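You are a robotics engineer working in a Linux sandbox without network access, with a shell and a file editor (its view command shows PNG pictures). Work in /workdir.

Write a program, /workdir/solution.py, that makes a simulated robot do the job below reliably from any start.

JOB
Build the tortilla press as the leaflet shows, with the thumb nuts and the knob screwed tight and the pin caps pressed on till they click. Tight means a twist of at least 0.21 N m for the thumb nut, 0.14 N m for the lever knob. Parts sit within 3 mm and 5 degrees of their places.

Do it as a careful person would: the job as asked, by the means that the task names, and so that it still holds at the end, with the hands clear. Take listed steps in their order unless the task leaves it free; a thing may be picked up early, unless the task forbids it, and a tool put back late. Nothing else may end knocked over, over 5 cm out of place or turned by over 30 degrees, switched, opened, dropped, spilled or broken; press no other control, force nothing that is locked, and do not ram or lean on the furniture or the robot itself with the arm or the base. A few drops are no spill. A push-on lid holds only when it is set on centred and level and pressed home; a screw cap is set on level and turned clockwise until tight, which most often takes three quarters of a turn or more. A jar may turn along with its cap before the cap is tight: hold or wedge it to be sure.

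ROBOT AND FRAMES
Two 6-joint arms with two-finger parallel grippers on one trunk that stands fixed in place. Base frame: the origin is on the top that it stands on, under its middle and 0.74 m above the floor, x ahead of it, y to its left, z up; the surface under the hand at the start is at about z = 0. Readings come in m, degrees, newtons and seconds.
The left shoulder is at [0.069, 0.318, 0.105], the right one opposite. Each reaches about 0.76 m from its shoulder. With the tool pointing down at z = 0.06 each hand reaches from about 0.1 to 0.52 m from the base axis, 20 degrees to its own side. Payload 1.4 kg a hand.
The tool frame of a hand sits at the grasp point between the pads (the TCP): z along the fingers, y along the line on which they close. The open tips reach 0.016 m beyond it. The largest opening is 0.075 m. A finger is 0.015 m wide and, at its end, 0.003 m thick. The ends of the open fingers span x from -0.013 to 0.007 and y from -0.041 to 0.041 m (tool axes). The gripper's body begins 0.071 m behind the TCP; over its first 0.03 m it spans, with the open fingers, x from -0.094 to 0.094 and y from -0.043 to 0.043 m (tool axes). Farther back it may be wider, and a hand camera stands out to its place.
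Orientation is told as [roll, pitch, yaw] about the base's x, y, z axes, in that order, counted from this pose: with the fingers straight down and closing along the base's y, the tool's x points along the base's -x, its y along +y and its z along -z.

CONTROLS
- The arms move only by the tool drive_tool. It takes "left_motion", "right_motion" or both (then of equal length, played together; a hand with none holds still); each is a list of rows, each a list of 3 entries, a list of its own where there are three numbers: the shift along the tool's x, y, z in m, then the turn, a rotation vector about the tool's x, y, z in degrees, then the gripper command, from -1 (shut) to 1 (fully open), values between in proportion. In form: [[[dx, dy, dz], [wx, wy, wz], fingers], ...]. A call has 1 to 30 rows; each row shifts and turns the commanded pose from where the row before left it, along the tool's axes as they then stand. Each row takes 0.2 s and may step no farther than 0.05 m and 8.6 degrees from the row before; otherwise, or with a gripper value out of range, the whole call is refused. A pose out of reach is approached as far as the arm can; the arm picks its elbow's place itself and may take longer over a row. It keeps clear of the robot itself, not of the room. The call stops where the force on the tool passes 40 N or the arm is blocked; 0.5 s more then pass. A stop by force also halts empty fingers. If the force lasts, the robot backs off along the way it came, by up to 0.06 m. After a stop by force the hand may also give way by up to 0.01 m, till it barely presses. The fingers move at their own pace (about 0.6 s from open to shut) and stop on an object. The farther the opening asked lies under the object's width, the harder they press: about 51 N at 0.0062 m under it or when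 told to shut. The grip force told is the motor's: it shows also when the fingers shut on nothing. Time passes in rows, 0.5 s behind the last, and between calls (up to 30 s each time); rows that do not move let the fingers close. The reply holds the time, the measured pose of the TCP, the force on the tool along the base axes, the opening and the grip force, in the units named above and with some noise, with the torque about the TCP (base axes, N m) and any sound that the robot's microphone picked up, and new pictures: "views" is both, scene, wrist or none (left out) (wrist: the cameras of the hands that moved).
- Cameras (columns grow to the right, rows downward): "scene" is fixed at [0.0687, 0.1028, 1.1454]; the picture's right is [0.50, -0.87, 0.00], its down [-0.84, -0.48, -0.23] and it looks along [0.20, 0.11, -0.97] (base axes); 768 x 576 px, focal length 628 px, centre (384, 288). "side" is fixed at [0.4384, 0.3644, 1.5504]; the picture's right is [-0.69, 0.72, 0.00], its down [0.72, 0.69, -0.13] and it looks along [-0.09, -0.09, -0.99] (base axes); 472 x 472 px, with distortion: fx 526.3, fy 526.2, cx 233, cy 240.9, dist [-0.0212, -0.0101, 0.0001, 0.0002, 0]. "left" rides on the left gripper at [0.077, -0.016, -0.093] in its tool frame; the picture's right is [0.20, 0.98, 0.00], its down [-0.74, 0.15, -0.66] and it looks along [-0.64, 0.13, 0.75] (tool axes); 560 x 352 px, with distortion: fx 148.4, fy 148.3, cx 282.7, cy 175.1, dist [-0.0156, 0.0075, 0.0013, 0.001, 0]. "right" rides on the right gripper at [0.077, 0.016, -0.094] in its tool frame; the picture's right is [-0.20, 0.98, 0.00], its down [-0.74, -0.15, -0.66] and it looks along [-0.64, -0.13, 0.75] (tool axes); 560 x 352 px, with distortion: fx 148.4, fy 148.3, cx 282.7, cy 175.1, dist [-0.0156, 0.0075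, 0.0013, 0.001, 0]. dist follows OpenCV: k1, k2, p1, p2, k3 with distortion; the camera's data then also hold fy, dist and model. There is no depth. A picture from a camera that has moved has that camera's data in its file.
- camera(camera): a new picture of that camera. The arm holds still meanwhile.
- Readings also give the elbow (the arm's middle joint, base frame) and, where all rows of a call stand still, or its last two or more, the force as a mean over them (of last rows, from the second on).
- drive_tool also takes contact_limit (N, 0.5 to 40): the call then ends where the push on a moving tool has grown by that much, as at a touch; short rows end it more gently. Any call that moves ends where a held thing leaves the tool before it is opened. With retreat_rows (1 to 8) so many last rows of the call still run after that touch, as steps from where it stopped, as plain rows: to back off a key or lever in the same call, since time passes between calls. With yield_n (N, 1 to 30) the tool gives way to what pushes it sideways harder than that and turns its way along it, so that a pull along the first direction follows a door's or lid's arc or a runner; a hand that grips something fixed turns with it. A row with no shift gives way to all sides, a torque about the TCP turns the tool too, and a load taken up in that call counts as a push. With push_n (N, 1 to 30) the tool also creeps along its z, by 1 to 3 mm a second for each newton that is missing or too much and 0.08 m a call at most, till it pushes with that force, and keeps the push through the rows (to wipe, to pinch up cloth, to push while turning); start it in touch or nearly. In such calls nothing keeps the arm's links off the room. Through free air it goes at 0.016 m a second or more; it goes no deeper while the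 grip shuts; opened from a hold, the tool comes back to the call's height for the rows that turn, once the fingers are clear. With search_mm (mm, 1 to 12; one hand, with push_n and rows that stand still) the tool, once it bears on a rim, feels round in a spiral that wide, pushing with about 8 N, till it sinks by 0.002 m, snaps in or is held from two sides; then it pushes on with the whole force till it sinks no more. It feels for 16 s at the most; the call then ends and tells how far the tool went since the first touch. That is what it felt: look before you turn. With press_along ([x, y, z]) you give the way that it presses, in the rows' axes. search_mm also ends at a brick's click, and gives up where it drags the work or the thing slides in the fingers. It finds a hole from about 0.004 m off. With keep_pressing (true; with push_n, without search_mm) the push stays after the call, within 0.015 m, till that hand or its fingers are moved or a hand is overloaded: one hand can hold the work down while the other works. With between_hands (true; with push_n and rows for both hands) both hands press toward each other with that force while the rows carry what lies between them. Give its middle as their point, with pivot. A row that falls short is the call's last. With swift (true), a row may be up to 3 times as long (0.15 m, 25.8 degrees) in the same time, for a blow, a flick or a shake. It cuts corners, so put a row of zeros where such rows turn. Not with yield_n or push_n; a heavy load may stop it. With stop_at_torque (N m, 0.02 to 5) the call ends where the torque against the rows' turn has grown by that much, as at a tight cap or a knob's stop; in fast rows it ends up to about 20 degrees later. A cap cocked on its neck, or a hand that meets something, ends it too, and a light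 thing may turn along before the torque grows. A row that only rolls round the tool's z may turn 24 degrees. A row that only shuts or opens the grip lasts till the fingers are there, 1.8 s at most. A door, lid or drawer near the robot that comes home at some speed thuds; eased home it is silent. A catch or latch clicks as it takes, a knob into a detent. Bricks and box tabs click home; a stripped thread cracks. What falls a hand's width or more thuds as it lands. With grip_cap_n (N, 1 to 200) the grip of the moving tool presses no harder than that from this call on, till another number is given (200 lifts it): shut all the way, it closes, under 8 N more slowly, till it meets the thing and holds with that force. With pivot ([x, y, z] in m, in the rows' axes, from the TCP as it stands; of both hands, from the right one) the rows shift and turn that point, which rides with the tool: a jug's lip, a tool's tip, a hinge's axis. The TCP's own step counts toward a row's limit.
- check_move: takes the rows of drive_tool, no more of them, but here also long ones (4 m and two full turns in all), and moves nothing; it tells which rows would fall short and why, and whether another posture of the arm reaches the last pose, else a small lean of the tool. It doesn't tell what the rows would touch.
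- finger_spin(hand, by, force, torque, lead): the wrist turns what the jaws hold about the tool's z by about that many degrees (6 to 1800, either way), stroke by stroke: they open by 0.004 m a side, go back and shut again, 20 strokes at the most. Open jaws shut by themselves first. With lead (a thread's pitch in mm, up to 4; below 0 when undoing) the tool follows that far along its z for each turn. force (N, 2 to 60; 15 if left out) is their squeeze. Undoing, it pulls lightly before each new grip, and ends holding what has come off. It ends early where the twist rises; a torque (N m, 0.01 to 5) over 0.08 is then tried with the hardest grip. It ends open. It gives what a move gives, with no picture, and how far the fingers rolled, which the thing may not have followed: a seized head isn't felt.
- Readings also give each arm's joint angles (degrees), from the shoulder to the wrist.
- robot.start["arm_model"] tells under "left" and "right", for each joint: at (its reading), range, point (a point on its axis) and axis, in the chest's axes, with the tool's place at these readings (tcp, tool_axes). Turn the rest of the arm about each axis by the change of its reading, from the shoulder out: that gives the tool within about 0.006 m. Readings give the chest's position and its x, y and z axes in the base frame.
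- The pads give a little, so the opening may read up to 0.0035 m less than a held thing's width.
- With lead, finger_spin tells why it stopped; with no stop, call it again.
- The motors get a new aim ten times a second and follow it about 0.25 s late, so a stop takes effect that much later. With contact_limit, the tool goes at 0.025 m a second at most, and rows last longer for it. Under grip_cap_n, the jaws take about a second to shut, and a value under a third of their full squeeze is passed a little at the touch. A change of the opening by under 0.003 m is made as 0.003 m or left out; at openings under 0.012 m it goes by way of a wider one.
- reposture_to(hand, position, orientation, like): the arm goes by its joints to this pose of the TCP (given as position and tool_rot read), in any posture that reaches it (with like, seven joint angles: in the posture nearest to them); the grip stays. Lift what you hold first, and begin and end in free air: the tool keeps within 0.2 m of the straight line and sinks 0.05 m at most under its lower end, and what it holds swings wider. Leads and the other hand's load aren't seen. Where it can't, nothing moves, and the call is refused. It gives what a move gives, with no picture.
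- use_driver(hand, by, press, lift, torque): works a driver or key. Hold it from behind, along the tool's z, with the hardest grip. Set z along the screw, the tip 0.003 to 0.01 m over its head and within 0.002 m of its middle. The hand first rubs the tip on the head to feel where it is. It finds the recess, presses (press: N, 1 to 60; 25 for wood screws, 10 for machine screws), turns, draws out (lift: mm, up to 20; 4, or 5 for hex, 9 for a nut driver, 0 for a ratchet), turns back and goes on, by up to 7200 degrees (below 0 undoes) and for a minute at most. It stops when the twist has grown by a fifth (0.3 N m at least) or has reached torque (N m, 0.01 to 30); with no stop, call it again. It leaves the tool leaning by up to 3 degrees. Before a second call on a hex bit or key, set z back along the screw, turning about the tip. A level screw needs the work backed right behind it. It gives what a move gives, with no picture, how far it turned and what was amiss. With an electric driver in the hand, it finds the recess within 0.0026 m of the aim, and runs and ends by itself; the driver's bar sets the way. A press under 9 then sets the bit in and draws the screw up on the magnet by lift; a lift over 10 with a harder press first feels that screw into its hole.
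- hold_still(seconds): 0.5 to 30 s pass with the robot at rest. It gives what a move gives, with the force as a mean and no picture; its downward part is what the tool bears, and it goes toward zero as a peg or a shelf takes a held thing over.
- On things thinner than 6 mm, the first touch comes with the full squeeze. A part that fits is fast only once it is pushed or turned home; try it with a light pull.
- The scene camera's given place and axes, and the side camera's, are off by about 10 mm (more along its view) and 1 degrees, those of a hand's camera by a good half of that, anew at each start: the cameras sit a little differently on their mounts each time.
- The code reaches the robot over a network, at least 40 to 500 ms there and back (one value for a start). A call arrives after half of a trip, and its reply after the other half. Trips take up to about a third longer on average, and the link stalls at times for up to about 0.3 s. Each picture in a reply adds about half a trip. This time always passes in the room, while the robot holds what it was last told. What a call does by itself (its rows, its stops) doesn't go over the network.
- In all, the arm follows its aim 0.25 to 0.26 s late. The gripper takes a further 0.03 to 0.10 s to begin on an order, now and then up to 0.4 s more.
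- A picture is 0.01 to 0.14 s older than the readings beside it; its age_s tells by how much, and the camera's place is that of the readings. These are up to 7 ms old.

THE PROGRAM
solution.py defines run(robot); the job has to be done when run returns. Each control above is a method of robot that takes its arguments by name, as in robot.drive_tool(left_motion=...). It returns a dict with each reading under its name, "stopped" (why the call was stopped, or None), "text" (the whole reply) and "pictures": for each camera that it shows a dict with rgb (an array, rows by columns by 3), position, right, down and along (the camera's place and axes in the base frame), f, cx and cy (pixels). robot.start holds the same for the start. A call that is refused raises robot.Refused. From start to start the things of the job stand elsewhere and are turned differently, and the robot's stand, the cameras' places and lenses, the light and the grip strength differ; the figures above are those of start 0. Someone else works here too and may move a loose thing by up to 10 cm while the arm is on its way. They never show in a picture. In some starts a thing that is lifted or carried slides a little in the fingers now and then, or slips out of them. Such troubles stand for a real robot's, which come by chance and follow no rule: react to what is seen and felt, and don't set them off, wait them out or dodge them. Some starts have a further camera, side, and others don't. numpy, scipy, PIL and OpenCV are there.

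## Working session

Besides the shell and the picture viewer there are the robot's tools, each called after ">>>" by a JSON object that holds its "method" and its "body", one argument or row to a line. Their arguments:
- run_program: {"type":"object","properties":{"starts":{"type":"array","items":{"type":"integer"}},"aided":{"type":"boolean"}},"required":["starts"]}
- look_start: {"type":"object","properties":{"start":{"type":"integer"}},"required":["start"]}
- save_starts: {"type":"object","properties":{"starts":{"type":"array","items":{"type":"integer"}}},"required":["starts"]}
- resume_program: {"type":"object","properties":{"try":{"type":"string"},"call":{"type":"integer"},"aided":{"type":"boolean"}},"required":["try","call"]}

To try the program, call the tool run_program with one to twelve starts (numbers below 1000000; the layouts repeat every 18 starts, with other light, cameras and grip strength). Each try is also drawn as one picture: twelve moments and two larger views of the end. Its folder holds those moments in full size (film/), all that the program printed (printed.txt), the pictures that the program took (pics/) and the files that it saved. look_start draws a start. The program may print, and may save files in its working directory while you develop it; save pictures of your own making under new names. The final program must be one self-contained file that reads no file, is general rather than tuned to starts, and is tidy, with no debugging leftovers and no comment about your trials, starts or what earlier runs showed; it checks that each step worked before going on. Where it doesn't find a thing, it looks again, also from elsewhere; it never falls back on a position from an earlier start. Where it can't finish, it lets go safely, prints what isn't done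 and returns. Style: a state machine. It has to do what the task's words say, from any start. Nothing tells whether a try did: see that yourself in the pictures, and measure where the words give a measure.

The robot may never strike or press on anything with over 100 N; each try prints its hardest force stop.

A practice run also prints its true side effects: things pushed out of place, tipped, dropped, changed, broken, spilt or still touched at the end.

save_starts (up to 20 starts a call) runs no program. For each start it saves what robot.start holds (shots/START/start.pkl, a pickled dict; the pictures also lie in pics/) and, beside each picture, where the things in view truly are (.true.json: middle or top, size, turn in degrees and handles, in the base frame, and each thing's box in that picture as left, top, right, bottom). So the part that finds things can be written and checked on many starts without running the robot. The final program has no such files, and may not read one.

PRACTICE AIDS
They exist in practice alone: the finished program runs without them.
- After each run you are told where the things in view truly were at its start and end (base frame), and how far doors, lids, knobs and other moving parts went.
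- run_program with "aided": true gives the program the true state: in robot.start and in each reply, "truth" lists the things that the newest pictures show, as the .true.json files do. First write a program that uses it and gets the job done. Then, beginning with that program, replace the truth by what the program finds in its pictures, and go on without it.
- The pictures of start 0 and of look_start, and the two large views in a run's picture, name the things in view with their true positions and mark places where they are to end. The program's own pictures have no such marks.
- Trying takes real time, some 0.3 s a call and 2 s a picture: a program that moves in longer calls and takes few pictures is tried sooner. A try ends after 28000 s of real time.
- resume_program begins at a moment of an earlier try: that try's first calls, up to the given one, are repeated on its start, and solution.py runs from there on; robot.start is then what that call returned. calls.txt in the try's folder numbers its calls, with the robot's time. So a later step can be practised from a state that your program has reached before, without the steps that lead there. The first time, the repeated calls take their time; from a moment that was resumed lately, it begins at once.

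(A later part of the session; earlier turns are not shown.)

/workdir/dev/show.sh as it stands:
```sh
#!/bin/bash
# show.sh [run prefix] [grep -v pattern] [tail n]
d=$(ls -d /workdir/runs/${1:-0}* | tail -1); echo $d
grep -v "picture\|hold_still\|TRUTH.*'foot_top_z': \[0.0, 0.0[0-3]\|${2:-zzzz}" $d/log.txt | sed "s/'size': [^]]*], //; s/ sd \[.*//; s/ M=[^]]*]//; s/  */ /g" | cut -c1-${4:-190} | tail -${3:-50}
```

>>> {"method": "resume_program", "body": {
  "try": "021_start13",
  "call": 122,
  "aided": true
}}

```text
start 13: the program ran to its end; ended at 349 s after 42 calls; force stops 0; side effects: press lever pin is still touched; press lever cap is still touched; picture: runs/025_start13/film.png
truly, at the start (base frame, m): press base middle [0.311, 0.042, 0.021], turned -84.0 degrees; hinge bracket middle [0.194, 0.382, 0.025], turned -180.0 degrees; lever bracket middle [0.233, -0.162, 0.046], turned -6.0 degrees; pressing plate middle [0.459, 0.417, 0.031], turned -88.0 degrees; pivot pin middle [0.376, 0.227, 0.011], turned 50.0 degrees; wear pad middle [0.299, -0.251, 0.009], turned 5.0 degrees; press lever middle [0.261, -0.462, 0.017], turned 143.0 degrees; pivot pin middle [0.433, 0.244, 0.011], turned 50.0 degrees; thumb nut middle [0.205, 0.195, 0.008], turned 153.0 degrees; thumb nut middle [0.509, 0.155, 0.008], turned 55.0 degrees; thumb nut middle [0.118, -0.195, 0.008], turned -166.0 degrees; thumb nut middle [0.407, -0.22, 0.008], turned -107.0 degrees; pin cap middle [0.261, -0.109, 0.011], turned -24.0 degrees; pin cap middle [0.374, -0.132, 0.011], turned -42.0 degrees; lever knob middle [0.474, -0.286, 0.017], turned 180.0 degrees; pin rest middle [0.408, 0.225, 0.007], turned -73.0 degrees
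truly, at the end (base frame, m): press base middle [0.311, 0.042, 0.021], turned -84.0 degrees; hinge bracket middle [0.427, 0.055, 0.051], turned 96.0 degrees; lever bracket middle [0.193, 0.029, 0.072], turned -84.0 degrees; pressing plate middle [0.33, 0.044, 0.057], turned -84.0 degrees; pivot pin middle [0.376, 0.227, 0.011], turned 49.0 degrees; wear pad middle [0.299, -0.251, 0.009], turned 5.0 degrees; press lever middle [0.261, -0.462, 0.017], turned 143.0 degrees; pivot pin middle [0.427, 0.057, 0.062], turned -170.0 degrees; thumb nut middle [0.205, 0.195, 0.008], turned 153.0 degrees; thumb nut middle [0.509, 0.155, 0.008], turned 55.0 degrees; thumb nut middle [0.118, -0.195, 0.008], turned -166.0 degrees; thumb nut middle [0.407, -0.22, 0.008], turned -107.0 degrees; pin cap middle [0.261, -0.109, 0.011], turned -24.0 degrees; pin cap middle [0.431, 0.026, 0.062], turned 3.0 degrees; lever knob middle [0.474, -0.286, 0.017], turned 180.0 degrees; pin rest middle [0.408, 0.225, 0.007], turned -73.0 degrees
[110.0, 0.0]
right joints allow a turn about the tool's z of: [180.0, -60.0]
chest position: [-0.0001, -0.0002, 0.105]
chest axes: [[1.0, 0.0001, 0.0], [-0.0001, 1.0, 0.0], [0.0, 0.0, 1.0]]
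stops so far: 1
stopped in row 5 (right hand): the arm was blocked; the commanded pose is now the measured one
```

```bash
cd /workdir; dev/show.sh 025 "see \(rest\|nut\|leaflet\|knob\|pad\|lever\)" 70 290 | tail -48
```

```text
[154 333s] drive_tool l n=5 p=[428.48 85.89 71.64] lag=[ -3.93 27.63 -14.6 ] dq=[1.54 0.44 0.35 3.38 5.91 0.28] F=[-2.8, 6.9, -0.8] w=20.9/58.2 r n=5 p=[429.1 20.25 70.8 ] lag=[ 4.99 -37.49 -15.24] dq=[-1.59 -0.1 1.12 4.81 -5.45 0.26] F=[1.3, -6.4, 1.3] M=[-0.07, 0.01, 0.0] w=21.1/58.1 
[154 333s] F 6 CAP [-0.37 0.78 0.36 0.44 0.17 0.08] PIN [-0.04 -1.14 -0.29 -0.23 15.24 -0.22]
[154 333s] TRUTH {'name': 'pivot pin', 'centre': [0.428, 0.056, 0.062], 'yaw': -173.0, 'tilt': 90, 'foot_top_z': [0.048, 0.076]}
[154 333s] TRUTH {'name': 'pin cap', 'centre': [0.432, 0.024, 0.062], 'yaw': 0.0, 'tilt': 89, 'foot_top_z': [0.048, 0.075]}
[155 335s] drive_tool l n=5 p=[428.35 85.47 71.54] lag=[ -4.76 35.54 -19.61] dq=[2.03 0.23 0.95 3.97 7.59 0.02] F=[1.1, 8.4, 0.3] w=20.9/57.7 r n=5 p=[429.32 20.84 70.5 ] lag=[ 7.95 -49.38 -21.45] dq=[-2.18 -0.02 1.4 6.29 -7.28 0.14] F=[2.2, -7.6, 0.5] M=[-0.07, 0.01, 0.02] w=21.1/57.6 
[155 335s] F 8 CAP [-0.21 1.38 0.04 0.58 0.1 0.2 ] PIN [-0.13 -1.6 -0.34 -0.47 15.23 0.05]
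[155 335s] TRUTH {'name': 'pivot pin', 'centre': [0.428, 0.056, 0.061], 'yaw': -172.0, 'tilt': 90, 'foot_top_z': [0.048, 0.075]}
[155 335s] TRUTH {'name': 'pin cap', 'centre': [0.432, 0.024, 0.061], 'yaw': 0.0, 'tilt': 89, 'foot_top_z': [0.048, 0.075]}
[156 337s] drive_tool l n=5 p=[428.35 84.91 71.72] lag=[ -5.08 43.5 -24.55] dq=[2.56 0.36 0.99 5.07 9.29 0.18] F=[0.2, 9.2, 0.2] w=20.9/58.2 r n=5 p=[428.45 22.19 71.19] lag=[ 10.61 -60.7 -27.02] dq=[-2.84 -0.03 1.59 7.92 -8.73 0.33] F=[1.3, -9.6, -0.6] M=[-0.15, 0.03, 0.04] w=21.1/58.3 
[156 337s] F 10 CAP [-0.75 2.89 1.01 1.06 0.34 0.13] PIN [-0.23 -2.18 -0.1 -0.66 15.31 -0.07]
[156 337s] TRUTH {'name': 'pivot pin', 'centre': [0.428, 0.056, 0.062], 'yaw': -172.0, 'tilt': 89, 'foot_top_z': [0.048, 0.076]}
[156 337s] TRUTH {'name': 'pin cap', 'centre': [0.432, 0.024, 0.062], 'yaw': 1.0, 'tilt': 89, 'foot_top_z': [0.048, 0.075]}
[157 338s] drive_tool l n=5 p=[428.38 84.49 71.81] lag=[ -5.35 50.99 -29.8 ] dq=[ 3.03 0.47 1.05 6.17 11.01 0.08] F=[-1.1, 11.6, 0.2] w=20.9/58.0 r n=5 p=[428.4 23.15 71.27] lag=[ 13.52 -70.99 -33.45] dq=[ -3.32 0. 1.86 9.35 -10.46 0.46] F=[1.9, -11.1, 1.0] M=[-0.11, 0.02, -0.03] w=21.1/57
[157 338s] F 12 CAP [-0.67 3.89 1.16 1.34 0.38 0.04] PIN [-0.24 -2.64 0.02 -0.79 15.49 0.06]
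[157 338s] TRUTH {'name': 'pivot pin', 'centre': [0.428, 0.056, 0.062], 'yaw': -171.0, 'tilt': 89, 'foot_top_z': [0.048, 0.076]}
[157 338s] TRUTH {'name': 'pin cap', 'centre': [0.432, 0.024, 0.062], 'yaw': 2.0, 'tilt': 89, 'foot_top_z': [0.048, 0.075]}
[158 340s] drive_tool l n=5 p=[428.56 83.88 72.19] lag=[ -5.32 61.75 -37.81] dq=[ 3.71 0.59 1.15 7.77 13.64 0.15] F=[-1.9, 16.0, -0.6] w=20.9/58.2 r n=5 p=[428.21 24.65 71.85] lag=[ 19.14 -86.49 -43.34] dq=[ -4.15 0.14 1.99 11.91 -12.92 0.16] F=[0.5, -16.8, -0.6] M=[-0.13, -0.07, 0.09] w=2
[158 340s] F 15 CAP [-0.66 5.46 1.84 1.75 0.44 0.41] PIN [-0.14 -3.29 0.47 -0.99 15.58 0.04]
[158 340s] TRUTH {'name': 'pivot pin', 'centre': [0.429, 0.056, 0.062], 'yaw': -171.0, 'tilt': 89, 'foot_top_z': [0.048, 0.076]}
[158 340s] TRUTH {'name': 'pin cap', 'centre': [0.432, 0.025, 0.062], 'yaw': 3.0, 'tilt': 89, 'foot_top_z': [0.049, 0.076]}
[159 342s] drive_tool l n=5 p=[428.85 82.67 72.89] lag=[ -4.44 71.77 -45.94] dq=[ 4.33 0.7 1.14 9.33 16.36 0.29] F=[-3.6, 18.2, -0.6] w=20.9/58.3 r n=5 p=[428.39 25.45 72.85] lag=[ 26.05 -101.88 -53.51] dq=[ -4.94 0.28 2.01 14.66 -15.75 -0.1 ] F=[0.1, -19.0, 0.2] M=[-0.11, -0.08, -0.03] w=
[159 342s] F 18 CAP [-0.22 6.26 2.77 1.83 0.36 0.69] PIN [ 0. -4.55 1.21 -1.17 15.48 -0.15]
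[159 342s] TRUTH {'name': 'pivot pin', 'centre': [0.429, 0.056, 0.062], 'yaw': -171.0, 'tilt': 89, 'foot_top_z': [0.048, 0.076]}
[159 342s] TRUTH {'name': 'pin cap', 'centre': [0.432, 0.025, 0.063], 'yaw': 2.0, 'tilt': 89, 'foot_top_z': [0.049, 0.076]}
[160 344s] drive_tool l n=5 p=[424.91 88.02 70.25] lag=[ -6.26 92.42 -61.07] dq=[ 5.46 0.77 1.38 12.73 21.92 0.74] F=[0.7, 2.5, 0.7] w=20.9/57.8 r n=5 p=[427.24 20.88 70.33] lag=[ 35.96 -127.35 -72.13] dq=[ -5.73 0.3 2.81 18.64 -21.76 -0.17] F=[-1.2, -1.9, 1.0] M=[0.2, -0.08, 0.03] w=21.1/
[160 344s] PLAN from [ 40.7 29. -7.9 40.2 15.6 -54.6] now [ 41.2 28.9 -7.6 40.9 13.5 -54.7]
[160 344s] row 1 [ 46.1 28.7 -10.1 24.4 32.7 -54.5] [399. 138. 138.]
[160 344s] row 2 [ 46.5 28.7 -10.3 23.3 34. -54.5] [396. 145. 143.]
[160 344s] row 3 [ 46.9 28.6 -10.4 22.2 35.3 -54.5] [392. 152. 148.]
[160 344s] row 4 [ 46.9 28.6 -10.4 22.2 35.3 -54.5] [392. 152. 148.]
[160 344s] row 5 [ 46.9 28.6 -10.4 22.2 35.3 -54.5] [392. 152. 148.]
[160 344s] PLAN from [ -16.6 36.1 -14.1 75.3 -24.9 -109.3] now [ -16.4 36.1 -14.1 76.7 -23.1 -108.9]
[160 344s] row 1 [ -21.2 35.3 -15.3 65.3 -42.5 -109.6] [430. 3. 126.]
[160 344s] row 2 [ -21.5 35.3 -15.4 64.6 -43.8 -109.7] [429. -2. 130.]
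[160 344s] row 3 [ -21.9 35.3 -15.5 63.9 -45.1 -109.7] [428. -6. 134.]
[160 344s] row 4 [ -21.9 35.3 -15.5 63.9 -45.1 -109.7] [428. -6. 134.]
[160 344s] row 5 [ -21.9 35.3 -15.5 63.9 -45.1 -109.7] [428. -6. 134.]
[160 344s] F 22 CAP [-2.38 1.48 0.17 -0.3 0. 0.75] PIN [-3.59 1.55 -1.91 0.87 15.89 -0.46]
[160 344s] TRUTH {'name': 'pivot pin', 'centre': [0.426, 0.058, 0.062], 'yaw': -170.0, 'tilt': 89, 'foot_top_z': [0.047, 0.076]}
[160 344s] TRUTH {'name': 'pin cap', 'centre': [0.429, 0.026, 0.062], 'yaw': 0.0, 'tilt': 88, 'foot_top_z': [0.049, 0.076]}
[161 347s] drive_tool l n=9 p=[426.72 87.37 70.58] lag=[-0.91 -0.2 -0.4 ] dq=[-0.13 0.26 -0.04 0.21 -0.09 -0.24] F=[0.6, 0.1, 0.5] w=20.9/58.1 r n=9 p=[429.04 19.88 70.62] lag=[ 0.83 -1.22 -0.09] dq=[-0.3 -0.04 0.14 0.33 0.93 -0.54] F=[-0.6, -0.4, 0.2] M=[-0.27, -0.08, 0.01] w=21.1/57.9 st
[161 347s] TRUTH {'name': 'pivot pin', 'centre': [0.427, 0.057, 0.062], 'yaw': -169.0, 'tilt': 89, 'foot_top_z': [0.047, 0.076]}
[161 347s] TRUTH {'name': 'pin cap', 'centre': [0.431, 0.026, 0.062], 'yaw': 3.0, 'tilt': 89, 'foot_top_z': [0.049, 0.076]}
[162 347s] see base OK 0.36/1317 0.36/1324 d [-1. 0.8 0.1 0. 0.1 0.1]
[162 347s] see cap OK 0.26/54 0.26/55 d [ 0. 0. 0. 0.3 -0. 0. ]
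[163 347s] see base OK 0.34/597 0.35/602 d [-0.2 -1. 0.3 -0.2 -0.1 -0. ]
[163 347s] see pin OK 0.30/34 0.32/32 d [-0. -0. 0. 0. -0. 0.]
[164 349s] CHECKPOINT cap pressed
```

```bash
cd /workdir; ls src dev runs; wc -l src/*.py
```

```text
dev:
build.sh
cams.pkl
cams2.pkl
cams3.pkl
cmp.py
crop.py
e1.py
e2.py
e2b.py
e3.py
e4.py
e4b.py
e5.py
e6.py
exp_base.py
fit.py
geo.py
hook.py
kin.py
lib.py
lib0.py
mounts.pkl
mounts0.pkl
par.json
par0.json
par1.json
par2.json
par_ba.json
par_shapes.py
parts_p.py
plan0.py
show.sh
t_ba.py
t_ba2.py
t_ba_f.py
t_cam.py
t_close.py
t_crop.py
t_feas.py
t_fing.py
t_k1.py
t_k2.py
t_kin0.py
t_lf.py
t_lv.py
t_m.py
t_m2.py
t_map.py
t_ov.py
t_ov2.py
t_rp.py
t_v.py
t_x.py
truth.py
viz.py
x0.py
x1.py
x10.py
x2.py
x3.py
x4.py
x5.py
x6.py
x7.py
x8.py
x9.py

runs:
002_start4
003_start4
004_start4
005_start4
006_start4
007_start13
007_start4
008_start13
008_start4
009_start13
009_start4
009_start7
010_start13
011_start13
011_start4
012_start13
013_start13
014_start13
015_start13
016_start13
017_start13
018_start13
019_start13
020_start13
021_start13
021_start4
022_start4
023_start4
024_start13
025_start13

src:
s1_math.py
s2_shapes.py
s3_vision.py
s4_belief.py
s5_arm.py
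s6_space.py
s7_grips.py
s8_rig.py
s9_skills.py
  125 src/s1_math.py
  286 src/s2_shapes.py
  193 src/s3_vision.py
  116 src/s4_belief.py
  203 src/s5_arm.py
  160 src/s6_space.py
   90 src/s7_grips.py
  240 src/s8_rig.py
  116 src/s9_skills.py
 1529 total
```

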